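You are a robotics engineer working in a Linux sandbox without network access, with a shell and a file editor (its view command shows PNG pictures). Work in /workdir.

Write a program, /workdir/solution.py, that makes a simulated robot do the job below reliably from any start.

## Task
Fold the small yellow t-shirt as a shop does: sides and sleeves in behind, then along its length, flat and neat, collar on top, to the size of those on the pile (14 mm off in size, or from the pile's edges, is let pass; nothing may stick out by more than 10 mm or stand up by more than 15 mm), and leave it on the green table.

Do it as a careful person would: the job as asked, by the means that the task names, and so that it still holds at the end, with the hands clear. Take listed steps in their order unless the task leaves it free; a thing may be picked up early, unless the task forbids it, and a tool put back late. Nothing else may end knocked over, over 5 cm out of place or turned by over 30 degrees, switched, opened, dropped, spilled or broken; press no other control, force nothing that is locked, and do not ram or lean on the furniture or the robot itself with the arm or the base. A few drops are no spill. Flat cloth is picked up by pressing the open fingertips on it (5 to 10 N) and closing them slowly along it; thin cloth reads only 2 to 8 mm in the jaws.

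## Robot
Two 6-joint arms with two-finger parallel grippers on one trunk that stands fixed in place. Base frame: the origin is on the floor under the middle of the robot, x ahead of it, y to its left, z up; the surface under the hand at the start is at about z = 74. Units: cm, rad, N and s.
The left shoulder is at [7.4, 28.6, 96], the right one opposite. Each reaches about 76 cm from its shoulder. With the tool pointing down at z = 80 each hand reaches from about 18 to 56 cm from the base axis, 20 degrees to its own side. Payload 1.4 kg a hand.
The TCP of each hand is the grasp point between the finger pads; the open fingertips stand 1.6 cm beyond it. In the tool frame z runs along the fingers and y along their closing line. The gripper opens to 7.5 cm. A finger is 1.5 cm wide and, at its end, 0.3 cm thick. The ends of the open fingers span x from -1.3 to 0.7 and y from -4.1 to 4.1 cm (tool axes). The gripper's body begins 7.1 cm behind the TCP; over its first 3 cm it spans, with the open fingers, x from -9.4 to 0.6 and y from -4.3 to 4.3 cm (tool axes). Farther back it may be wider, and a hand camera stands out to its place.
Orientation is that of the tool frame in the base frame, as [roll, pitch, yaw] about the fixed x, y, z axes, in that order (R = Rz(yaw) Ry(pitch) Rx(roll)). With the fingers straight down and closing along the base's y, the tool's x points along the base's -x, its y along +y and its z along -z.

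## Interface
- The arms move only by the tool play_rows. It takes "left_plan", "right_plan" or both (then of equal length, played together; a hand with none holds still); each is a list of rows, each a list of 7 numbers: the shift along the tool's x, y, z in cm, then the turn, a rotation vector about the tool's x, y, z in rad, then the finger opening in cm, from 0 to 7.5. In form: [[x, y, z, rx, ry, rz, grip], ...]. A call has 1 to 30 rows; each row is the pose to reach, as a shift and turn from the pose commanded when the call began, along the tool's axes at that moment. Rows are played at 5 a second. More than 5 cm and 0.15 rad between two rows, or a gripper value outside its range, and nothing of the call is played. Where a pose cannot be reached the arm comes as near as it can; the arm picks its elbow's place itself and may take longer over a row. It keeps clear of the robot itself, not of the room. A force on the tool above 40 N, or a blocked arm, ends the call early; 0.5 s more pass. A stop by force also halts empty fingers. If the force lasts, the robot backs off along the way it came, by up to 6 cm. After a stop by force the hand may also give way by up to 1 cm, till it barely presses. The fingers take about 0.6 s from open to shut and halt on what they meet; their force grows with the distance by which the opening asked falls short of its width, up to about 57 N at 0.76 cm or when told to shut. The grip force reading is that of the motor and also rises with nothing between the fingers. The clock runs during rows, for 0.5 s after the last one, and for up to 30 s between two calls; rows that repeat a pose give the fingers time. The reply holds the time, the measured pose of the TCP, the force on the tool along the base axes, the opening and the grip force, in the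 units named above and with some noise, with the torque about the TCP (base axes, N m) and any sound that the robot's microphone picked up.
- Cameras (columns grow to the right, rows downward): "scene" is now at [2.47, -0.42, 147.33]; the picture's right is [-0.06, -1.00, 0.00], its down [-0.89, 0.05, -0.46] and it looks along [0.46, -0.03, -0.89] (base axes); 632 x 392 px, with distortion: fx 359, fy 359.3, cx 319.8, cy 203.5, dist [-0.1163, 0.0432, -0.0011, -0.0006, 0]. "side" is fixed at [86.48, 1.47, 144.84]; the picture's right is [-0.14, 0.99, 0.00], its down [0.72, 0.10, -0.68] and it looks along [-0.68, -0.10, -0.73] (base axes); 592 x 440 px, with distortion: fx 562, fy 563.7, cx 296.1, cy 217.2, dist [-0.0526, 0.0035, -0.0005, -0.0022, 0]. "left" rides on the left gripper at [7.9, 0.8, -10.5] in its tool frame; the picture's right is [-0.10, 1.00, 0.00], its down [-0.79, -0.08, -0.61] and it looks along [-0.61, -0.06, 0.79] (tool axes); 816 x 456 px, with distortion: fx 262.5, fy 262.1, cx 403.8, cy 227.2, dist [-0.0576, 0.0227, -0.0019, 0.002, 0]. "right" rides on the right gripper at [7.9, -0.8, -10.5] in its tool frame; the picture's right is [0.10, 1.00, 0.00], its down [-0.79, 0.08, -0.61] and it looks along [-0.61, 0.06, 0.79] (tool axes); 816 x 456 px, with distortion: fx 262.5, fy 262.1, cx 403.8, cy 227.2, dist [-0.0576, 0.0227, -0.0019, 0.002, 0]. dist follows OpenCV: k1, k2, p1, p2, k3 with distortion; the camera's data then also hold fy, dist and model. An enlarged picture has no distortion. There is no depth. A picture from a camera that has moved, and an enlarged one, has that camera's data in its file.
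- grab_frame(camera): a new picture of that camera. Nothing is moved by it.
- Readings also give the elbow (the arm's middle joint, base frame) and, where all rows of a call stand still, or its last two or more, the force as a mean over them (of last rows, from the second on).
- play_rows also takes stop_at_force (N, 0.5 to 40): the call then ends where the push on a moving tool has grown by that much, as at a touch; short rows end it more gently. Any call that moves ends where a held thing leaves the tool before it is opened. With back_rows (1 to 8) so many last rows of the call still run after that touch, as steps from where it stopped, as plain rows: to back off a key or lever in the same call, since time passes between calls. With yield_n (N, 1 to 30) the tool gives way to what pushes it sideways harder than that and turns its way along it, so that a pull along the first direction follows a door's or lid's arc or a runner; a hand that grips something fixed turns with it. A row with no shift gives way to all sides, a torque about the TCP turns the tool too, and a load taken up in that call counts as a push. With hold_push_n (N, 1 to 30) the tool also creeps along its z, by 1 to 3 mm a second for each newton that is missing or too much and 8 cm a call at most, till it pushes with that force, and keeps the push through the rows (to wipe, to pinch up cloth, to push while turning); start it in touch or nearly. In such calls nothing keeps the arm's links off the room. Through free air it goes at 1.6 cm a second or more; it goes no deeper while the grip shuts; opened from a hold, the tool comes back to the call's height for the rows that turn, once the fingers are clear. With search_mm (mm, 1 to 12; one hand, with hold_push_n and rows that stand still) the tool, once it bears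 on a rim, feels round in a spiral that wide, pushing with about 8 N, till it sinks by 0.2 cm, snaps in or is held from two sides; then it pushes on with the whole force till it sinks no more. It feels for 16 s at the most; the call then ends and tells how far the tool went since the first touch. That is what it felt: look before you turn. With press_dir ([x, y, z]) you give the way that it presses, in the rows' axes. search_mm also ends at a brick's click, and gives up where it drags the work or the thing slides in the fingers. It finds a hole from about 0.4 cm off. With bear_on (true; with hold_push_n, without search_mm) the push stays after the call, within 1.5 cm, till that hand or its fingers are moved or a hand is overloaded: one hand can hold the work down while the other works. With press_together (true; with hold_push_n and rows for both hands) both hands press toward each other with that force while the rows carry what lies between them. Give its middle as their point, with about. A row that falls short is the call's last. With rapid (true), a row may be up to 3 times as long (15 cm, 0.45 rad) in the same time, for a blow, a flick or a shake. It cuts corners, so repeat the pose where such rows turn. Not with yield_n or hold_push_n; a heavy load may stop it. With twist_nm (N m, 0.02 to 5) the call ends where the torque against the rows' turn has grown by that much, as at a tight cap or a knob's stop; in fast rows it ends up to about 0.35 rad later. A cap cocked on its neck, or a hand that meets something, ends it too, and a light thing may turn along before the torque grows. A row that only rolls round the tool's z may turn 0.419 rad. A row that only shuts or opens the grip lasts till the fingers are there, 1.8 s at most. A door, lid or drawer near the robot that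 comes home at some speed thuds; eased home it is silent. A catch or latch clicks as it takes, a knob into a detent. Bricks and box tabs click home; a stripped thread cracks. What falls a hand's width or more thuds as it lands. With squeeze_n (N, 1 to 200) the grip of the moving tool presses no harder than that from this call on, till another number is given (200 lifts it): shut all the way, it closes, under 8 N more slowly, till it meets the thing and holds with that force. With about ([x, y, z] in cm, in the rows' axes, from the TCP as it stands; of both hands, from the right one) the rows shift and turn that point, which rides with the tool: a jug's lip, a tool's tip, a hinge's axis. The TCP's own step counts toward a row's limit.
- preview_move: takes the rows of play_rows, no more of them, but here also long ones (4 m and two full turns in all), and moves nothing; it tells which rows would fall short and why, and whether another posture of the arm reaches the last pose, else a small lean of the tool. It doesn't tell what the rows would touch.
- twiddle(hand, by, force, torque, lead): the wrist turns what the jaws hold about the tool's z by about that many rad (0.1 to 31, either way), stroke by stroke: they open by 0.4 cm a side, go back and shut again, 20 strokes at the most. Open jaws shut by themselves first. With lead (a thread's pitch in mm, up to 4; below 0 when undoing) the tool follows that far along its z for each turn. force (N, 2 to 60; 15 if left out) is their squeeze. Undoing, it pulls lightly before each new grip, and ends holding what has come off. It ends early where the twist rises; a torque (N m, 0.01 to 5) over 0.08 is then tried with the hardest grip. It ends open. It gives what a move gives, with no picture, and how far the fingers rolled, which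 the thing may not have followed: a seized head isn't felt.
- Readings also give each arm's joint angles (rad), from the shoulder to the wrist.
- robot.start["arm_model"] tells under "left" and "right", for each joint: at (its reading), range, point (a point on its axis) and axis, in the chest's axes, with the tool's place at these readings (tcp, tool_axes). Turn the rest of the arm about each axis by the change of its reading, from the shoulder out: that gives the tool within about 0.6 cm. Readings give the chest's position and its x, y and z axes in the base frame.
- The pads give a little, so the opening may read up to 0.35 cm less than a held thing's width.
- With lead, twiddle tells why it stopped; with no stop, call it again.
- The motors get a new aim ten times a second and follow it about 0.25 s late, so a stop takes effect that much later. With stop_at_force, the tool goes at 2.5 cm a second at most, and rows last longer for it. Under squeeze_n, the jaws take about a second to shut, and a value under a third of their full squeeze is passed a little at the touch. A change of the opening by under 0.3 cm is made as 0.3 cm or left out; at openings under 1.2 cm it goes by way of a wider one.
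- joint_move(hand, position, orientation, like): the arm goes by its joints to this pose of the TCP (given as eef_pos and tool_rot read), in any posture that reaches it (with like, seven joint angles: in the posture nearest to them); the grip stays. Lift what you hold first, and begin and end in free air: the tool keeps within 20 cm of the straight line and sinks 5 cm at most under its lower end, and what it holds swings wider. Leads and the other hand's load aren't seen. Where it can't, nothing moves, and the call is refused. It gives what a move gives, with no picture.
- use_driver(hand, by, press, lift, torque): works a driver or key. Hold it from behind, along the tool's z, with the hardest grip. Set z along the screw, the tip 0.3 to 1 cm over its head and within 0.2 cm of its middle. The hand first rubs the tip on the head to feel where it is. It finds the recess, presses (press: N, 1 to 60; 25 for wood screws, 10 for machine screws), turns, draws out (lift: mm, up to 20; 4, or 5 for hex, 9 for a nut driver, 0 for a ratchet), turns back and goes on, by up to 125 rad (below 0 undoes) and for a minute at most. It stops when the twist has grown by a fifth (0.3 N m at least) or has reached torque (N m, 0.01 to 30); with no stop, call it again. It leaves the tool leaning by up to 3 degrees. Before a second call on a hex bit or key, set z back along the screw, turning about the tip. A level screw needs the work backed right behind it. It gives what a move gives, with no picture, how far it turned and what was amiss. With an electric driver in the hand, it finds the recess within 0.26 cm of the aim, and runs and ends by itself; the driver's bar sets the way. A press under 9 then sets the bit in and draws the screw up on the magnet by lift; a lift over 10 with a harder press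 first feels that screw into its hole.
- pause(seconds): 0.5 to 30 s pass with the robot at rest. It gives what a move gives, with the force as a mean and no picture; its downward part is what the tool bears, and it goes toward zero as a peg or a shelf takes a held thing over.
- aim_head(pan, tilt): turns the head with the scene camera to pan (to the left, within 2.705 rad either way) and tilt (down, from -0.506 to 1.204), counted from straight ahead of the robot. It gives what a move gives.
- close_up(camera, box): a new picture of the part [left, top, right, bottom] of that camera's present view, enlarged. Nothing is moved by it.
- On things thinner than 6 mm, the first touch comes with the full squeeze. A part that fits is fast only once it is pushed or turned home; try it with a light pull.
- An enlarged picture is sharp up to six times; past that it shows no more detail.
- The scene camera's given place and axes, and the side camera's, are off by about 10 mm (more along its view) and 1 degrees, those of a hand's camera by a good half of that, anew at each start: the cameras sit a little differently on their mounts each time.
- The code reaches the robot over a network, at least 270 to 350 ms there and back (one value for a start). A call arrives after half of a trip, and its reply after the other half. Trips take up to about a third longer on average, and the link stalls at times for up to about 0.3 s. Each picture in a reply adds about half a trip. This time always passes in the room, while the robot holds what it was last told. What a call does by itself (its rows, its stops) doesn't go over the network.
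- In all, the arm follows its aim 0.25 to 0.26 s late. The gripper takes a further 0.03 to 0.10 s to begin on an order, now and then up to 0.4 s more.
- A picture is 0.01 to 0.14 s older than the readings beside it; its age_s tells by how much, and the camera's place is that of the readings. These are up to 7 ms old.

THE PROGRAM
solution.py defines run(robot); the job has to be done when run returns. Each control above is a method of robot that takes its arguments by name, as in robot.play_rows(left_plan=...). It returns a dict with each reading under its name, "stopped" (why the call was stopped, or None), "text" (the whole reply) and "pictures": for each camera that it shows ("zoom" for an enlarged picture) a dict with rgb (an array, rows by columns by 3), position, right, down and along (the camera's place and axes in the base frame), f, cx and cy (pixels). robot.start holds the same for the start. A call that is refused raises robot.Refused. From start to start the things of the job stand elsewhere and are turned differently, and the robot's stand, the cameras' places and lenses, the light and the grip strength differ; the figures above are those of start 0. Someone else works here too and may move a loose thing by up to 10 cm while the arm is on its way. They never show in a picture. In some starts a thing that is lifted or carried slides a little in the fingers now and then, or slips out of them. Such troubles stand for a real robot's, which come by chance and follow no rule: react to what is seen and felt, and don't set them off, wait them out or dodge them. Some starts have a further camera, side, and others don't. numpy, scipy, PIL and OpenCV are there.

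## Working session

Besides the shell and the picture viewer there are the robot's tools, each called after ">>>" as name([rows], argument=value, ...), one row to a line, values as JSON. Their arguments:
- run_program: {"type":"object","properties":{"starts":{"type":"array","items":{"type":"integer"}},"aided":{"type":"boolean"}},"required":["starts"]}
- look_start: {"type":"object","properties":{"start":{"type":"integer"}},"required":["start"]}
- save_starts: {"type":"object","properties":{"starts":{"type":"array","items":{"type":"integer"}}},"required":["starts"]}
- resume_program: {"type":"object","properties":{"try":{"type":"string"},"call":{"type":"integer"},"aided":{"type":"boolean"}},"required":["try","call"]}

Start 0 reads:
t: 0.0
left_eef_pos: [26.79, 6.34, 99.4]
left_tool_rot: [3.14, 0.012, 3.136]
left_force: [0.5, -1.3, -0.3]
left_moment: [0.02, -0.02, 0.01]
left_grip_width: 7.49
left_finger_force: 0.1
left_joint angles: [0.759, 0.279, 0.0, 1.449, 1.407, 1.581, 0.754]
left_elbow: [12.7, 23.59, 121.39]
right_eef_pos: [34.48, -19.31, 95.04]
right_tool_rot: [3.131, 0.005, 3.141]
right_force: [0.5, 0.8, -0.7]
right_moment: [0.02, -0.01, 0.0]
right_grip_width: 7.49
right_finger_force: 0.1
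right_joint angles: [0.311, 0.278, 0.0, 1.625, 1.23, 1.562, 0.311]
right_elbow: [14.81, -27.19, 121.39]
chest position: [-0.01, 0.01, 96.01]
chest axes: [[1.0, 0.0, 0.0], [0.0, 1.0, 0.0], [0.0, 0.0, 1.0]]
head pan, tilt: [-0.059, 1.089]
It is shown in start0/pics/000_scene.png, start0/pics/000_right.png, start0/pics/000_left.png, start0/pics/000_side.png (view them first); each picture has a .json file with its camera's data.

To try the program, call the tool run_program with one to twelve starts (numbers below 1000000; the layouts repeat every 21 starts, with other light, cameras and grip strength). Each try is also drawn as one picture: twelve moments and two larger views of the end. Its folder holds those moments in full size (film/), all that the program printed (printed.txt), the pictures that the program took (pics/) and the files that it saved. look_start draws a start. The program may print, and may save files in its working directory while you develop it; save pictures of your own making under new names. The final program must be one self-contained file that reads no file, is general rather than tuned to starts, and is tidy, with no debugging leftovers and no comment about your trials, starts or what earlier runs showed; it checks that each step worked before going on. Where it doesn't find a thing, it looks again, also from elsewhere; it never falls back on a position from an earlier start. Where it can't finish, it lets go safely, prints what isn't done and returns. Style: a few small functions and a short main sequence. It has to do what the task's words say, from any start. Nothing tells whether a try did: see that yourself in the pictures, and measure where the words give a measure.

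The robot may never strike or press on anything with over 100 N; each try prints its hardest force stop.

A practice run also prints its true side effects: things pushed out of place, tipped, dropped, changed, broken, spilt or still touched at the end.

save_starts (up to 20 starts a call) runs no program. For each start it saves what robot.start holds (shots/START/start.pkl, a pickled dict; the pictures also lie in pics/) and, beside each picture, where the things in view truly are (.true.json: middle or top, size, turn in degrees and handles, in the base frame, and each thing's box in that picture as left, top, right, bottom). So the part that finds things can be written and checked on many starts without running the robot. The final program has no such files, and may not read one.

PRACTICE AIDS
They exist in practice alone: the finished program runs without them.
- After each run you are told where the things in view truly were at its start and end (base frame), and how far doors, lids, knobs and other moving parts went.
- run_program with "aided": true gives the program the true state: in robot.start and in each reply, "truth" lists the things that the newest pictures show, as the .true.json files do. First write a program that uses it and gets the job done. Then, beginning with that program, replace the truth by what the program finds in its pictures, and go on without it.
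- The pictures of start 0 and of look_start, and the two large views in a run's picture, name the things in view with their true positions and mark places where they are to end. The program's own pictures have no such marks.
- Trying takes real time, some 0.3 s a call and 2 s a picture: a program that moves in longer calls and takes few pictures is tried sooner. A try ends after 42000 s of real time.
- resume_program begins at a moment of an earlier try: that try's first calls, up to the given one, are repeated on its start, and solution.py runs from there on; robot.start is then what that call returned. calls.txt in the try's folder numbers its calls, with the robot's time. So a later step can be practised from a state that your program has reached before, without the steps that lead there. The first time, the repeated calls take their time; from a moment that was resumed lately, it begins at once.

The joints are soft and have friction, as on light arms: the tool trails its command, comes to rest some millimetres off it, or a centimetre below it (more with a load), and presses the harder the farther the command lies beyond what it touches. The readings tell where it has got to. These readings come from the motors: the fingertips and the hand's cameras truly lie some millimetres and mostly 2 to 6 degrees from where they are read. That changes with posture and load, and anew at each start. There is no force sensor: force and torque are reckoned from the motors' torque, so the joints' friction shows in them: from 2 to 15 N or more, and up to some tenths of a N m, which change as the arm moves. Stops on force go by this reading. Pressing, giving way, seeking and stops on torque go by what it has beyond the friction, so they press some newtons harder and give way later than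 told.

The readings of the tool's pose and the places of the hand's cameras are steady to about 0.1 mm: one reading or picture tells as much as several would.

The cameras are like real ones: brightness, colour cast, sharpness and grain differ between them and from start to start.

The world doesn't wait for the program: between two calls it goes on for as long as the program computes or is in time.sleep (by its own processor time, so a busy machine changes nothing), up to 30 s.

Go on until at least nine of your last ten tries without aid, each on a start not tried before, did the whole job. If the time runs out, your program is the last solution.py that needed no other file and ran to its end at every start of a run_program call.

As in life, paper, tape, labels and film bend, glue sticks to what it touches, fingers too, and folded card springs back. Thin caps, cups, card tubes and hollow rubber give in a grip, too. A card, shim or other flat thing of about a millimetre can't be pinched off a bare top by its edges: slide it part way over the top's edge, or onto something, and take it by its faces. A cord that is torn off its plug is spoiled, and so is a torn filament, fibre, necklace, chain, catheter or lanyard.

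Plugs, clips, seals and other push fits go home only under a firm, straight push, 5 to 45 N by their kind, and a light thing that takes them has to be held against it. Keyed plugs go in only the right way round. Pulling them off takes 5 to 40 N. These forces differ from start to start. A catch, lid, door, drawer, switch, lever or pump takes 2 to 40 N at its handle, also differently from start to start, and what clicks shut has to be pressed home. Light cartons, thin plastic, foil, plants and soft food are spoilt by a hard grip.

```bash
cd /workdir && ls -laR . | head -50 && cat start0/pics/*.json && nproc && free -g && python3 -c "import numpy, scipy, cv2, PIL; print(numpy.__version__, scipy.__version__, cv2.__version__, PIL.__version__)"; python3 --version; pip list 2>/dev/null
```

```text
.:
total 16
drwxr-xr-x  4 agent agent 4096 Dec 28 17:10 .
drwxr-xr-x 22 root  root  4096 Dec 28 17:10 ..
drwxr-xr-x  2 agent agent 4096 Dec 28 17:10 pics
drwxr-xr-x  3 agent agent 4096 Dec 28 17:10 start0

./pics:
total 8
drwxr-xr-x 2 agent agent 4096 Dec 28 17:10 .
drwxr-xr-x 4 agent agent 4096 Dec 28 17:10 ..

./start0:
total 12
drwxr-xr-x 3 agent agent 4096 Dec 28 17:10 .
drwxr-xr-x 4 agent agent 4096 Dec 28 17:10 ..
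drwxr-xr-x 2 agent agent 4096 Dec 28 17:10 pics

./start0/pics:
total 1572
drwxr-xr-x 2 agent agent   4096 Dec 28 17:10 .
drwxr-xr-x 3 agent agent   4096 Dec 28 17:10 ..
-rw-r--r-- 1 agent agent    272 Jan  1  1970 000_left.json
-rw-r--r-- 1 agent agent 441480 Jan  1  1970 000_left.png
-rw-r--r-- 1 agent agent    274 Jan  1  1970 000_right.json
-rw-r--r-- 1 agent agent 457515 Jan  1  1970 000_right.png
-rw-r--r-- 1 agent agent    275 Jan  1  1970 000_scene.json
-rw-r--r-- 1 agent agent 328118 Jan  1  1970 000_scene.png
-rw-r--r-- 1 agent agent    272 Jan  1  1970 000_side.json
-rw-r--r-- 1 agent agent 351281 Jan  1  1970 000_side.png
{"position": [18.76, 7.2, 109.86], "right": [0.1026, 0.9947, 0.0021], "down": [0.7795, -0.0817, 0.621], "along": [0.6179, -0.0619, -0.7838], "f": 262.5, "cx": 403.8, "cy": 227.2, "fy": 262.1, "dist": [-0.0576, 0.0227, -0.0019, 0.002, 0], "model": "radial", "age_s": 0.023}{"position": [26.46, -20.15, 105.39], "right": [-0.0978, 0.9952, 0.0089], "down": [0.7838, 0.0715, 0.6169], "along": [0.6133, 0.0674, -0.787], "f": 262.5, "cx": 403.8, "cy": 227.2, "fy": 262.1, "dist": [-0.0576, 0.0227, -0.0019, 0.002, 0], "model": "radial", "age_s": 0.025}{"position": [2.47, -0.42, 147.33], "right": [-0.0599, -0.9982, 0.0], "down": [-0.885, 0.0531, -0.4626], "along": [0.4617, -0.0277, -0.8866], "f": 359.0, "cx": 319.8, "cy": 203.5, "fy": 359.3, "dist": [-0.1163, 0.0432, -0.0011, -0.0006, 0], "model": "radial", "age_s": 0.045}{"position": [86.48, 1.47, 144.84], "right": [-0.1414, 0.99, 0.0], "down": [0.722, 0.1031, -0.6841], "along": [-0.6773, -0.0967, -0.7294], "f": 562.0, "cx": 296.1, "cy": 217.2, "fy": 563.7, "dist": [-0.0526, 0.0035, -0.0005, -0.0022, 0], "model": "radial", "age_s": 0.052}2
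               total        used        free      shared  buff/cache   available
Mem:               3           0           3           0           0           3
Swap:              0           0           0
2.3.5 1.16.1 4.12.0 12.3.0
Python 3.13.15
```

View /workdir/start0/pics/000_scene.png

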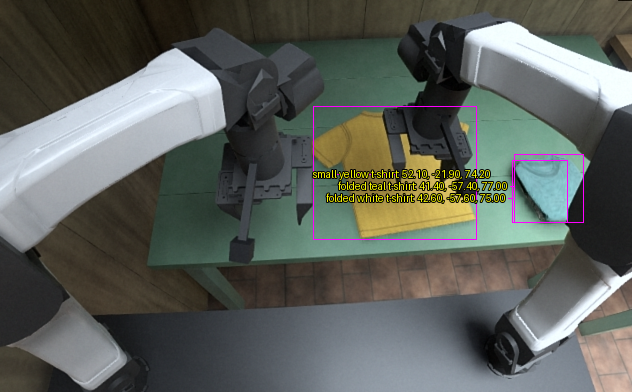

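View /workdir/start0/pics/000_right.png

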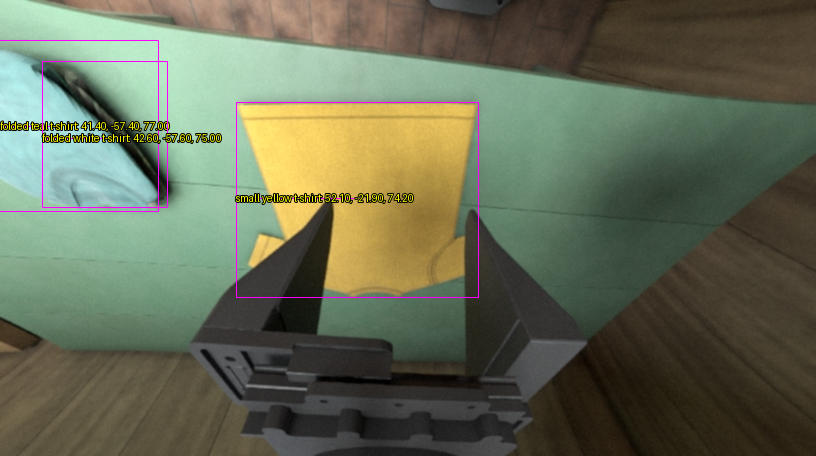

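View /workdir/start0/pics/000_left.png

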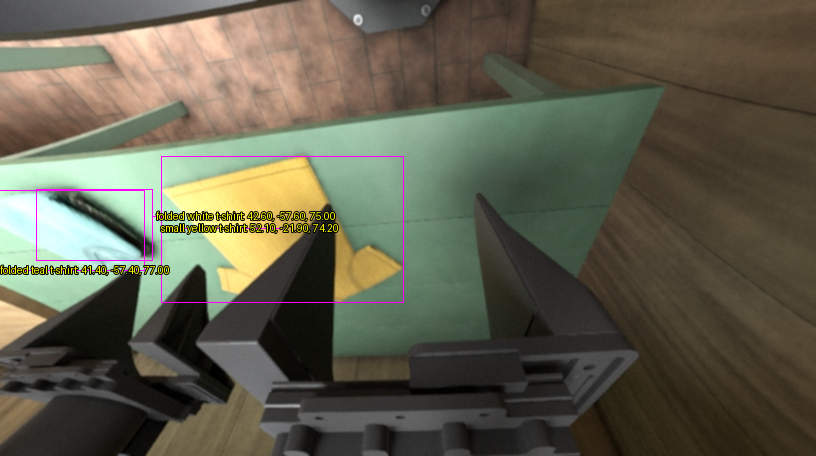

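View /workdir/start0/pics/000_side.png

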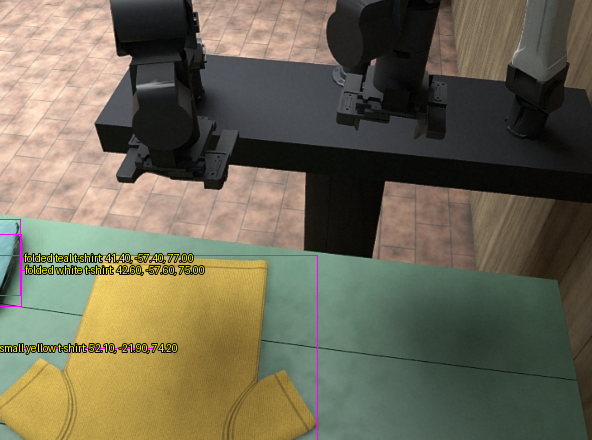

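>>> save_starts(starts=[0,1,2,3,4,5,6,7,8,9,10,11,12,13,14,15,16,17,18,19])

```text
shots/0: start.pkl, pics/000_scene.true.json, pics/000_right.true.json, pics/000_left.true.json, pics/000_side.true.json
shots/1: start.pkl, pics/000_scene.true.json, pics/000_right.true.json, pics/000_left.true.json, pics/000_side.true.json
shots/2: start.pkl, pics/000_scene.true.json, pics/000_right.true.json, pics/000_left.true.json, pics/000_side.true.json
shots/3: start.pkl, pics/000_scene.true.json, pics/000_right.true.json, pics/000_left.true.json, pics/000_side.true.json
shots/4: start.pkl, pics/000_scene.true.json, pics/000_right.true.json, pics/000_left.true.json, pics/000_side.true.json
shots/5: start.pkl, pics/000_scene.true.json, pics/000_right.true.json, pics/000_left.true.json, pics/000_side.true.json
shots/6: start.pkl, pics/000_scene.true.json, pics/000_right.true.json, pics/000_left.true.json, pics/000_side.true.json
shots/7: start.pkl, pics/000_scene.true.json, pics/000_right.true.json, pics/000_left.true.json, pics/000_side.true.json
shots/8: start.pkl, pics/000_scene.true.json, pics/000_right.true.json, pics/000_left.true.json, pics/000_side.true.json
shots/9: start.pkl, pics/000_scene.true.json, pics/000_right.true.json, pics/000_left.true.json, pics/000_side.true.json
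shots/10: start.pkl, pics/000_scene.true.json, pics/000_right.true.json, pics/000_left.true.json, pics/000_side.true.json
shots/11: start.pkl, pics/000_scene.true.json, pics/000_right.true.json, pics/000_left.true.json, pics/000_side.true.json
shots/12: start.pkl, pics/000_scene.true.json, pics/000_right.true.json, pics/000_left.true.json, pics/000_side.true.json
shots/13: start.pkl, pics/000_scene.true.json, pics/000_right.true.json, pics/000_left.true.json, pics/000_side.true.json
shots/14: start.pkl, pics/000_scene.true.json, pics/000_right.true.json, pics/000_left.true.json, pics/000_side.true.json
shots/15: start.pkl, pics/000_scene.true.json, pics/000_right.true.json, pics/000_left.true.json, pics/000_side.true.json
shots/16: start.pkl, pics/000_scene.true.json, pics/000_right.true.json, pics/000_left.true.json, pics/000_side.true.json
shots/17: start.pkl, pics/000_scene.true.json, pics/000_right.true.json, pics/000_left.true.json, pics/000_side.true.json
shots/18: start.pkl, pics/000_scene.true.json, pics/000_right.true.json, pics/000_left.true.json, pics/000_side.true.json
shots/19: start.pkl, pics/000_scene.true.json, pics/000_right.true.json, pics/000_left.true.json, pics/000_side.true.json
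```

>>> look_start(start=1)

```text
t: 0.0
left_eef_pos: [32.2, 8.74, 95.14]
left_tool_rot: [-3.122, 0.007, 3.136]
left_force: [0.4, 0.1, -0.3]
left_moment: [-0.01, -0.02, -0.02]
left_grip_width: 7.5
left_finger_force: 0.1
left_joint angles: [0.602, 0.375, 0.0, 1.489, 1.26, 1.56, 0.597]
left_elbow: [15.6, 23.39, 120.59]
right_eef_pos: [32.59, -22.12, 97.77]
right_tool_rot: [3.128, 0.002, -3.14]
right_force: [-0.3, 0.3, 0.0]
right_moment: [0.0, 0.01, 0.01]
right_grip_width: 7.5
right_finger_force: 0.0
right_joint angles: [0.243, 0.176, 0.0, 1.641, 1.318, 1.559, 0.241]
right_elbow: [12.41, -28.4, 122.0]
chest position: [-0.01, 0.0, 96.02]
chest axes: [[1.0, 0.0, 0.0], [0.0, 1.0, 0.0], [0.0, 0.0, 1.0]]
head pan, tilt: [0.14, 0.923]
pictures: runs/002_start1/pics/000_scene.png, runs/002_start1/pics/000_right.png, runs/002_start1/pics/000_left.png, runs/002_start1/pics/000_side.png
```

```bash
cd /workdir && cat shots/0/pics/000_scene.true.json; echo; python3 -c "
import pickle,json
d=pickle.load(open('shots/0/start.pkl','rb'))
for k,v in d.items():
    if k=='pictures':
        for c,p in v.items(): print(c,{a:(b.shape if a=='rgb' else b) for a,b in p.items()})
    else: print(k,':',v)
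for s in range(20):
    d=pickle.load(open(f'shots/{s}/start.pkl','rb'))
    seen={}
    for c in ['scene','left','right','side']:
        t=json.load(open(f'shots/{s}/pics/000_{c}.true.json'))
        t = t if isinstance(t,list) else t.get('things',t)
        for o in t: seen[o['name']]=o
    print(s,list(d['pictures']))
    for n,o in seen.items(): print('    ',{k:v for k,v in o.items() if k!='box'})
"
```

```text
{"time_s": 0.0, "things": [{"name": "green table", "top": [64.0, -30.0, 74.0], "size": [130.0, 68.0], "yaw": -90.0}, {"name": "small yellow t-shirt", "centre": [52.1, -21.9, 74.2], "corners": [[58.6, -0.2, 74.3], [32.5, -10.4, 74.5], [35.4, -37.2, 74.2], [63.0, -41.7, 74.3]], "top_z": 74.9, "own_corners": [[35.4, -37.2, 74.2], [32.5, -10.4, 74.5], [58.6, -0.2, 74.3], [63.0, -41.7, 74.3]], "lies_open": 1.0, "neck": [68.1, -20.2, 74.2], "box": [313, 106, 476, 239]}, {"name": "folded teal t-shirt", "centre": [41.4, -57.4, 77.0], "size": [16.3, 17.8, 2.0], "yaw": -83.0, "tilt": 0, "foot_top_z": [76.0, 78.0], "box": [514, 154, 583, 222]}, {"name": "folded white t-shirt", "centre": [42.6, -57.6, 75.0], "size": [16.3, 17.8, 2.0], "yaw": -85.0, "tilt": 0, "foot_top_z": [73.8, 76.2], "box": [512, 160, 567, 222]}]}
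stopped : None
text : t: 0.0
left_eef_pos: [26.79, 6.34, 99.4]
left_tool_rot: [3.14, 0.012, 3.136]
left_force: [0.5, -1.3, -0.3]
left_moment: [0.02, -0.02, 0.01]
left_grip_width: 7.49
left_finger_force: 0.1
left_joint angles: [0.759, 0.279, 0.0, 1.449, 1.407, 1.581, 0.754]
left_elbow: [12.7, 23.59, 121.39]
right_eef_pos: [34.48, -19.31, 95.04]
right_tool_rot: [3.131, 0.005, 3.141]
right_force: [0.5, 0.8, -0.7]
right_moment: [0.02, -0.01, 0.0]
right_grip_width: 7.49
right_finger_force: 0.1
right_joint angles: [0.311, 0.278, 0.0, 1.625, 1.23, 1.562, 0.311]
right_elbow: [14.81, -27.19, 121.39]
chest position: [-0.01, 0.01, 96.01]
chest axes: [[1.0, 0.0, 0.0], [0.0, 1.0, 0.0], [0.0, 0.0, 1.0]]
head pan, tilt: [-0.059, 1.089]
t : 0.0
left_eef_pos : [26.79, 6.34, 99.4]
left_tool_rot : [3.14, 0.012, 3.136]
left_force : [0.5, -1.3, -0.3]
left_moment : [0.02, -0.02, 0.01]
left_grip_width : 7.49
left_finger_force : 0.1
left_joint angles : [0.759, 0.279, 0.0, 1.449, 1.407, 1.581, 0.754]
left_elbow : [12.7, 23.59, 121.39]
right_eef_pos : [34.48, -19.31, 95.04]
right_tool_rot : [3.131, 0.005, 3.141]
right_force : [0.5, 0.8, -0.7]
right_moment : [0.02, -0.01, 0.0]
right_grip_width : 7.49
right_finger_force : 0.1
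right_joint angles : [0.311, 0.278, 0.0, 1.625, 1.23, 1.562, 0.311]
right_elbow : [14.81, -27.19, 121.39]
chest position : [-0.01, 0.01, 96.01]
chest axes : [[1.0, 0.0, 0.0], [0.0, 1.0, 0.0], [0.0, 0.0, 1.0]]
head pan, tilt : [-0.059, 1.089]
scene {'position': array([  2.47,  -0.42, 147.33]), 'right': array([-0.0599, -0.9982,  0.    ]), 'down': array([-0.885 ,  0.0531, -0.4626]), 'along': array([ 0.4617, -0.0277, -0.8866]), 'f': 359.0, 'cx': 319.8, 'cy': 203.5, 'fy': 359.3, 'dist': array([-0.1163,  0.0432, -0.0011, -0.0006,  0.    ]), 'model': 'radial', 'age_s': 0.045, 'rgb': (392, 632, 3)}
right {'position': array([ 26.46, -20.15, 105.39]), 'right': array([-0.0978,  0.9952,  0.0089]), 'down': array([0.7838, 0.0715, 0.6169]), 'along': array([ 0.6133,  0.0674, -0.787 ]), 'f': 262.5, 'cx': 403.8, 'cy': 227.2, 'fy': 262.1, 'dist': array([-0.0576,  0.0227, -0.0019,  0.002 ,  0.    ]), 'model': 'radial', 'age_s': 0.025, 'rgb': (456, 816, 3)}
left {'position': array([ 18.76,   7.2 , 109.86]), 'right': array([0.1026, 0.9947, 0.0021]), 'down': array([ 0.7795, -0.0817,  0.621 ]), 'along': array([ 0.6179, -0.0619, -0.7838]), 'f': 262.5, 'cx': 403.8, 'cy': 227.2, 'fy': 262.1, 'dist': array([-0.0576,  0.0227, -0.0019,  0.002 ,  0.    ]), 'model': 'radial', 'age_s': 0.023, 'rgb': (456, 816, 3)}
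side {'position': array([ 86.48,   1.47, 144.84]), 'right': array([-0.1414,  0.99  ,  0.    ]), 'down': array([ 0.722 ,  0.1031, -0.6841]), 'along': array([-0.6773, -0.0967, -0.7294]), 'f': 562.0, 'cx': 296.1, 'cy': 217.2, 'fy': 563.7, 'dist': array([-0.0526,  0.0035, -0.0005, -0.0022,  0.    ]), 'model': 'radial', 'age_s': 0.052, 'rgb': (440, 592, 3)}
arm_model : {'left': {'at': [0.75922, 0.27855, 0.0, 1.44932, 1.40656, 1.58057, 0.75381], 'range': [[-2.58309, 3.01942], [-1.53589, 2.05949], [0.0, 0.0], [0.03491, 3.05433], [-1.53589, 1.53589], [0.03491, 3.10669], [-2.05949, 2.05949]], 'point': [[6.0, 30.0, -4.09], [7.45, 28.62, 0.0], [7.45, 28.62, 0.0], [12.71, 23.63, 25.38], [30.95, 6.32, 27.47], [33.85, 3.57, 20.1], [31.03, 6.3, 16.55]], 'axis': [[0.0, 0.0, -1.0], [0.6883, 0.7254, 0.0], [0.0, 0.0, 0.0], [0.6883, 0.7254, 0.0], [0.6883, 0.7254, 0.0], [0.7254, -0.6883, 0.0071], [-0.0119, -0.0022, 0.9999]], 'slides': [False, False, False, False, False, False, False], 'tcp': [26.79, 6.35, 3.39], 'tool_axes': [[-0.9999, 0.0053, -0.0118], [0.0053, 1.0, 0.0023], [0.0119, 0.0022, -0.9999]]}, 'right': {'at': [0.31049, 0.27786, 0.0, 1.6242, 1.23098, 1.5619, 0.31049], 'range': [[-2.58309, 3.01942], [-1.53589, 2.05949], [0.0, 0.0], [0.03491, 3.05433], [-1.53589, 1.53589], [0.03491, 3.10669], [-2.05949, 2.05949]], 'point': [[6.0, -30.0, -4.09], [7.9, -29.39, 0.0], [7.9, -29.39, 0.0], [14.8, -27.17, 25.39], [38.72, -19.5, 23.09], [42.54, -18.27, 15.73], [38.79, -19.44, 12.16]], 'axis': [[0.0, 0.0, 1.0], [-0.3056, 0.9522, 0.0], [0.0, 0.0, 0.0], [-0.3056, 0.9522, 0.0], [-0.3056, 0.9522, 0.0], [-0.9521, -0.3056, -0.0085], [0.0054, 0.011, -0.9999]], 'slides': [False, False, False, False, False, False, False], 'tcp': [34.47, -19.3, -0.96], 'tool_axes': [[-1.0, 0.0, -0.0054], [-0.0001, 0.9999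, 0.011], [0.0054, 0.011, -0.9999]]}}
0 ['scene', 'right', 'left', 'side']
     {'name': 'green table', 'top': [64.0, -30.0, 74.0], 'size': [130.0, 68.0], 'yaw': -90.0}
     {'name': 'small yellow t-shirt', 'centre': [52.1, -21.9, 74.2], 'corners': [[58.6, -0.2, 74.3], [32.5, -10.4, 74.5], [35.4, -37.2, 74.2], [63.0, -41.7, 74.3]], 'top_z': 74.9, 'own_corners': [[35.4, -37.2, 74.2], [32.5, -10.4, 74.5], [58.6, -0.2, 74.3], [63.0, -41.7, 74.3]], 'lies_open': 1.0, 'neck': [68.1, -20.2, 74.2]}
     {'name': 'folded teal t-shirt', 'centre': [41.4, -57.4, 77.0], 'size': [16.3, 17.8, 2.0], 'yaw': -83.0, 'tilt': 0, 'foot_top_z': [76.0, 78.0]}
     {'name': 'folded white t-shirt', 'centre': [42.6, -57.6, 75.0], 'size': [16.3, 17.8, 2.0], 'yaw': -85.0, 'tilt': 0, 'foot_top_z': [73.8, 76.2]}
1 ['scene', 'right', 'left', 'side']
     {'name': 'green table', 'top': [59.0, -30.0, 74.0], 'size': [130.0, 68.0], 'yaw': -90.0}
     {'name': 'small yellow t-shirt', 'centre': [46.5, -22.3, 74.2], 'corners': [[51.8, -0.3, 74.3], [26.4, -11.9, 74.5], [30.6, -38.5, 74.2], [58.4, -41.6, 74.3]], 'top_z': 74.9, 'own_corners': [[30.6, -38.5, 74.2], [26.4, -11.9, 74.5], [51.8, -0.3, 74.3], [58.4, -41.6, 74.3]], 'lies_open': 1.0, 'neck': [62.3, -19.8, 74.2]}
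2 ['scene', 'right', 'left', 'side']
     {'name': 'green table', 'top': [59.0, -30.0, 74.0], 'size': [130.0, 68.0], 'yaw': -90.0}
     {'name': 'small yellow t-shirt', 'centre': [49.4, -19.2, 74.2], 'corners': [[34.9, -1.8, 74.5], [28.6, -28.0, 74.2], [53.1, -41.6, 74.3], [62.9, -0.9, 74.3]], 'top_z': 74.9, 'own_corners': [[28.6, -28.0, 74.2], [34.9, -1.8, 74.5], [62.9, -0.9, 74.3], [53.1, -41.6, 74.3]], 'lies_open': 1.0, 'neck': [65.1, -23.0, 74.2]}
     {'name': 'folded teal t-shirt', 'centre': [40.6, -57.6, 77.0], 'size': [16.3, 17.8, 2.0], 'yaw': -125.0, 'tilt': 0, 'foot_top_z': [76.0, 78.0]}
3 ['scene', 'right', 'left', 'side']
     {'name': 'green table', 'top': [64.0, -20.0, 74.0], 'size': [130.0, 68.0], 'yaw': -90.0}
     {'name': 'small yellow t-shirt', 'centre': [52.7, -7.8, 74.2], 'corners': [[36.2, 7.7, 74.5], [33.0, -19.0, 74.2], [58.9, -29.7, 74.3], [63.9, 11.9, 74.3]], 'top_z': 74.9, 'own_corners': [[33.0, -19.0, 74.2], [36.2, 7.7, 74.5], [63.9, 11.9, 74.3], [58.9, -29.7, 74.3]], 'lies_open': 1.0, 'neck': [68.6, -9.8, 74.2]}
4 ['scene', 'right', 'left', 'side']
     {'name': 'green table', 'top': [64.0, -30.0, 74.0], 'size': [130.0, 68.0], 'yaw': -90.0}
     {'name': 'small yellow t-shirt', 'centre': [49.0, -21.6, 74.2], 'corners': [[55.5, 0.1, 74.3], [29.5, -10.1, 74.5], [32.2, -36.8, 74.2], [59.8, -41.5, 74.3]], 'top_z': 74.9, 'own_corners': [[32.2, -36.8, 74.2], [29.5, -10.1, 74.5], [55.5, 0.1, 74.3], [59.8, -41.5, 74.3]], 'lies_open': 1.0, 'neck': [65.0, -19.9, 74.2]}
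5 ['scene', 'right', 'left', 'side']
     {'name': 'green table', 'top': [69.0, -30.0, 74.0], 'size': [130.0, 68.0], 'yaw': -90.0}
     {'name': 'small yellow t-shirt', 'centre': [57.2, -22.2, 74.2], 'corners': [[64.3, -0.7, 74.3], [38.0, -10.1, 74.5], [40.0, -37.0, 74.2], [67.5, -42.4, 74.3]], 'top_z': 74.9, 'own_corners': [[40.0, -37.0, 74.2], [38.0, -10.1, 74.5], [64.3, -0.7, 74.3], [67.5, -42.4, 74.3]], 'lies_open': 1.0, 'neck': [73.2, -21.0, 74.2]}
6 ['scene', 'right', 'left', 'side']
     {'name': 'green table', 'top': [69.0, -30.0, 74.0], 'size': [130.0, 68.0], 'yaw': -90.0}
     {'name': 'small yellow t-shirt', 'centre': [57.9, -21.1, 74.2], 'corners': [[61.7, 1.2, 74.3], [37.2, -12.2, 74.5], [43.3, -38.4, 74.2], [71.3, -39.5, 74.3]], 'top_z': 74.9, 'own_corners': [[43.3, -38.4, 74.2], [37.2, -12.2, 74.5], [61.7, 1.2, 74.3], [71.3, -39.5, 74.3]], 'lies_open': 1.0, 'neck': [73.6, -17.4, 74.2]}
     {'name': 'folded teal t-shirt', 'centre': [48.0, -54.6, 77.0], 'size': [16.3, 17.8, 2.0], 'yaw': -101.0, 'tilt': 0, 'foot_top_z': [76.0, 78.0]}
     {'name': 'folded white t-shirt', 'centre': [48.6, -56.3, 75.0], 'size': [16.3, 17.8, 2.0], 'yaw': -104.0, 'tilt': 0, 'foot_top_z': [73.8, 76.2]}
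7 ['scene', 'right', 'left', 'side']
     {'name': 'green table', 'top': [64.0, -20.0, 74.0], 'size': [130.0, 68.0], 'yaw': -90.0}
     {'name': 'small yellow t-shirt', 'centre': [51.5, -11.9, 74.2], 'corners': [[59.6, 9.3, 74.3], [32.8, 1.0, 74.5], [33.7, -25.9, 74.2], [60.9, -32.5, 74.3]], 'top_z': 74.9, 'own_corners': [[33.7, -25.9, 74.2], [32.8, 1.0, 74.5], [59.6, 9.3, 74.3], [60.9, -32.5, 74.3]], 'lies_open': 1.0, 'neck': [67.5, -11.4, 74.2]}
8 ['scene', 'right', 'left', 'side']
     {'name': 'green table', 'top': [59.0, -30.0, 74.0], 'size': [130.0, 68.0], 'yaw': -90.0}
     {'name': 'small yellow t-shirt', 'centre': [47.7, -20.6, 74.2], 'corners': [[31.8, -4.4, 74.5], [27.5, -30.9, 74.2], [53.0, -42.6, 74.3], [59.7, -1.3, 74.3]], 'top_z': 74.9, 'own_corners': [[27.5, -30.9, 74.2], [31.8, -4.4, 74.5], [59.7, -1.3, 74.3], [53.0, -42.6, 74.3]], 'lies_open': 1.0, 'neck': [63.5, -23.1, 74.2]}
     {'name': 'folded teal t-shirt', 'centre': [39.5, -60.0, 77.0], 'size': [16.3, 17.8, 2.0], 'yaw': -57.0, 'tilt': 0, 'foot_top_z': [76.0, 78.0]}
     {'name': 'folded white t-shirt', 'centre': [40.5, -60.1, 75.0], 'size': [16.3, 17.8, 2.0], 'yaw': -60.0, 'tilt': 0, 'foot_top_z': [73.8, 76.2]}
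9 ['scene', 'right', 'left', 'side']
     {'name': 'green table', 'top': [64.0, -25.0, 74.0], 'size': [130.0, 68.0], 'yaw': -90.0}
     {'name': 'small yellow t-shirt', 'centre': [52.7, -15.9, 74.2], 'corners': [[61.4, 5.0, 74.3], [34.4, -2.5, 74.5], [34.5, -29.4, 74.2], [61.5, -36.8, 74.3]], 'top_z': 74.9, 'own_corners': [[34.5, -29.4, 74.2], [34.4, -2.5, 74.5], [61.4, 5.0, 74.3], [61.5, -36.8, 74.3]], 'lies_open': 1.0, 'neck': [68.7, -15.8, 74.2]}
10 ['scene', 'right', 'left', 'side']
     {'name': 'green table', 'top': [69.0, -25.0, 74.0], 'size': [130.0, 68.0], 'yaw': -90.0}
     {'name': 'small yellow t-shirt', 'centre': [60.0, -14.9, 74.2], 'corners': [[42.6, -0.4, 74.5], [41.0, -27.3, 74.2], [67.4, -36.3, 74.3], [70.0, 5.4, 74.3]], 'top_z': 74.9, 'own_corners': [[41.0, -27.3, 74.2], [42.6, -0.4, 74.5], [70.0, 5.4, 74.3], [67.4, -36.3, 74.3]], 'lies_open': 1.0, 'neck': [76.0, -15.9, 74.2]}
     {'name': 'folded teal t-shirt', 'centre': [51.1, -51.1, 77.0], 'size': [16.3, 17.8, 2.0], 'yaw': -101.0, 'tilt': 0, 'foot_top_z': [76.0, 78.0]}
     {'name': 'folded white t-shirt', 'centre': [51.8, -52.8, 75.0], 'size': [16.3, 17.8, 2.0], 'yaw': -104.0, 'tilt': 0, 'foot_top_z': [73.8, 76.2]}
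11 ['scene', 'right', 'left', 'side']
     {'name': 'green table', 'top': [69.0, -30.0, 74.0], 'size': [130.0, 68.0], 'yaw': -90.0}
     {'name': 'small yellow t-shirt', 'centre': [55.9, -21.4, 74.2], 'corners': [[60.6, 0.8, 74.3], [35.5, -11.7, 74.5], [40.6, -38.1, 74.2], [68.5, -40.3, 74.3]], 'top_z': 74.9, 'own_corners': [[40.6, -38.1, 74.2], [35.5, -11.7, 74.5], [60.6, 0.8, 74.3], [68.5, -40.3, 74.3]], 'lies_open': 1.0, 'neck': [71.7, -18.4, 74.2]}
     {'name': 'folded teal t-shirt', 'centre': [47.9, -51.8, 77.0], 'size': [16.3, 17.8, 2.0], 'yaw': -85.0, 'tilt': 0, 'foot_top_z': [76.0, 78.0]}
     {'name': 'folded white t-shirt', 'centre': [49.1, -52.3, 75.0], 'size': [16.3, 17.8, 2.0], 'yaw': -87.0, 'tilt': 0, 'foot_top_z': [73.8, 76.2]}
12 ['scene', 'right', 'left', 'side']
     {'name': 'green table', 'top': [64.0, -20.0, 74.0], 'size': [130.0, 68.0], 'yaw': -90.0}
     {'name': 'small yellow t-shirt', 'centre': [53.0, -6.7, 74.2], 'corners': [[35.3, 7.4, 74.5], [34.2, -19.5, 74.2], [60.9, -27.9, 74.3], [62.5, 13.8, 74.3]], 'top_z': 74.9, 'own_corners': [[34.2, -19.5, 74.2], [35.3, 7.4, 74.5], [62.5, 13.8, 74.3], [60.9, -27.9, 74.3]], 'lies_open': 1.0, 'neck': [69.0, -7.3, 74.2]}
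13 ['scene', 'right', 'left', 'side']
     {'name': 'green table', 'top': [64.0, -20.0, 74.0], 'size': [130.0, 68.0], 'yaw': -90.0}
     {'name': 'small yellow t-shirt', 'centre': [54.9, -9.4, 74.2], 'corners': [[37.8, 5.4, 74.5], [35.6, -21.4, 74.2], [62.0, -31.0, 74.3], [65.2, 10.7, 74.3]], 'top_z': 74.9, 'own_corners': [[35.6, -21.4, 74.2], [37.8, 5.4, 74.5], [65.2, 10.7, 74.3], [62.0, -31.0, 74.3]], 'lies_open': 1.0, 'neck': [70.9, -10.7, 74.2]}
14 ['scene', 'right', 'left', 'side']
     {'name': 'green table', 'top': [64.0, -15.0, 74.0], 'size': [130.0, 68.0], 'yaw': -90.0}
     {'name': 'small yellow t-shirt', 'centre': [57.0, -6.2, 74.2], 'corners': [[40.5, 9.3, 74.5], [37.3, -17.5, 74.2], [63.2, -28.0, 74.3], [68.1, 13.5, 74.3]], 'top_z': 74.9, 'own_corners': [[37.3, -17.5, 74.2], [40.5, 9.3, 74.5], [68.1, 13.5, 74.3], [63.2, -28.0, 74.3]], 'lies_open': 1.0, 'neck': [72.9, -8.1, 74.2]}
     {'name': 'folded teal t-shirt', 'centre': [45.5, -41.8, 77.0], 'size': [16.3, 17.8, 2.0], 'yaw': -121.0, 'tilt': 0, 'foot_top_z': [76.0, 78.0]}
     {'name': 'folded white t-shirt', 'centre': [45.7, -42.8, 75.0], 'size': [16.3, 17.8, 2.0], 'yaw': -124.0, 'tilt': 0, 'foot_top_z': [73.8, 76.2]}
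15 ['scene', 'right', 'left', 'side']
     {'name': 'green table', 'top': [59.0, -20.0, 74.0], 'size': [130.0, 68.0], 'yaw': -90.0}
     {'name': 'small yellow t-shirt', 'centre': [45.2, -10.2, 74.2], 'corners': [[51.1, 11.7, 74.3], [25.4, 0.8, 74.5], [28.9, -25.9, 74.2], [56.6, -29.7, 74.3]], 'top_z': 74.9, 'own_corners': [[28.9, -25.9, 74.2], [25.4, 0.8, 74.5], [51.1, 11.7, 74.3], [56.6, -29.7, 74.3]], 'lies_open': 1.0, 'neck': [61.1, -8.1, 74.2]}
     {'name': 'folded teal t-shirt', 'centre': [38.4, -41.5, 77.0], 'size': [16.3, 17.8, 2.0], 'yaw': -92.0, 'tilt': 0, 'foot_top_z': [76.0, 78.0]}
     {'name': 'folded white t-shirt', 'centre': [39.2, -42.6, 75.0], 'size': [16.3, 17.8, 2.0], 'yaw': -94.0, 'tilt': 0, 'foot_top_z': [73.8, 76.2]}
16 ['scene', 'right', 'left', 'side']
     {'name': 'green table', 'top': [64.0, -20.0, 74.0], 'size': [130.0, 68.0], 'yaw': -90.0}
     {'name': 'small yellow t-shirt', 'centre': [50.0, -11.8, 74.2], 'corners': [[59.0, 9.0, 74.3], [31.9, 1.9, 74.5], [31.6, -25.1, 74.2], [58.5, -32.8, 74.3]], 'top_z': 74.9, 'own_corners': [[31.6, -25.1, 74.2], [31.9, 1.9, 74.5], [59.0, 9.0, 74.3], [58.5, -32.8, 74.3]], 'lies_open': 1.0, 'neck': [66.0, -12.0, 74.2]}
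17 ['scene', 'right', 'left', 'side']
     {'name': 'green table', 'top': [64.0, -20.0, 74.0], 'size': [130.0, 68.0], 'yaw': -90.0}
     {'name': 'small yellow t-shirt', 'centre': [56.2, -8.6, 74.2], 'corners': [[38.6, 5.6, 74.5], [37.4, -21.3, 74.2], [64.0, -29.9, 74.3], [65.8, 11.9, 74.3]], 'top_z': 74.9, 'own_corners': [[37.4, -21.3, 74.2], [38.6, 5.6, 74.5], [65.8, 11.9, 74.3], [64.0, -29.9, 74.3]], 'lies_open': 1.0, 'neck': [72.2, -9.3, 74.2]}
     {'name': 'folded teal t-shirt', 'centre': [42.1, -50.4, 77.0], 'size': [16.3, 17.8, 2.0], 'yaw': -87.0, 'tilt': 0, 'foot_top_z': [76.0, 78.0]}
18 ['scene', 'right', 'left', 'side']
     {'name': 'green table', 'top': [64.0, -15.0, 74.0], 'size': [130.0, 68.0], 'yaw': -90.0}
     {'name': 'small yellow t-shirt', 'centre': [53.3, -7.4, 74.2], 'corners': [[35.5, 6.6, 74.5], [34.7, -20.3, 74.2], [61.4, -28.6, 74.3], [62.7, 13.2, 74.3]], 'top_z': 74.9, 'own_corners': [[34.7, -20.3, 74.2], [35.5, 6.6, 74.5], [62.7, 13.2, 74.3], [61.4, -28.6, 74.3]], 'lies_open': 1.0, 'neck': [69.3, -7.9, 74.2]}
19 ['scene', 'right', 'left', 'side']
     {'name': 'green table', 'top': [59.0, -20.0, 74.0], 'size': [130.0, 68.0], 'yaw': -90.0}
     {'name': 'small yellow t-shirt', 'centre': [46.1, -10.9, 74.2], 'corners': [[54.9, 10.0, 74.3], [27.9, 2.6, 74.5], [27.8, -24.3, 74.2], [54.8, -31.8, 74.3]], 'top_z': 74.9, 'own_corners': [[27.8, -24.3, 74.2], [27.9, 2.6, 74.5], [54.9, 10.0, 74.3], [54.8, -31.8, 74.3]], 'lies_open': 1.0, 'neck': [62.1, -11.0, 74.2]}
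     {'name': 'folded teal t-shirt', 'centre': [45.8, -46.3, 77.0], 'size': [16.3, 17.8, 2.0], 'yaw': -70.0, 'tilt': 0, 'foot_top_z': [76.0, 78.0]}
     {'name': 'folded white t-shirt', 'centre': [46.9, -46.2, 75.0], 'size': [16.3, 17.8, 2.0], 'yaw': -73.0, 'tilt': 0, 'foot_top_z': [73.8, 76.2]}
```

```bash
cd /workdir && mkdir -p tmp && python3 -c "
from PIL import Image, ImageDraw
for name,rng in (('a',range(0,12)),('b',range(12,20))):
    W=Image.new('RGB',(632*3,392*4))
    for i,s in enumerate(rng):
        im=Image.open(f'shots/{s}/pics/000_scene.png').convert('RGB'); ImageDraw.Draw(im).text((5,5),str(s),fill=(255,0,0))
        W.paste(im,((i%3)*632,(i//3)*392))
    W.save(f'tmp/scenes_{name}.png')
"
```

```text
(no output)
```

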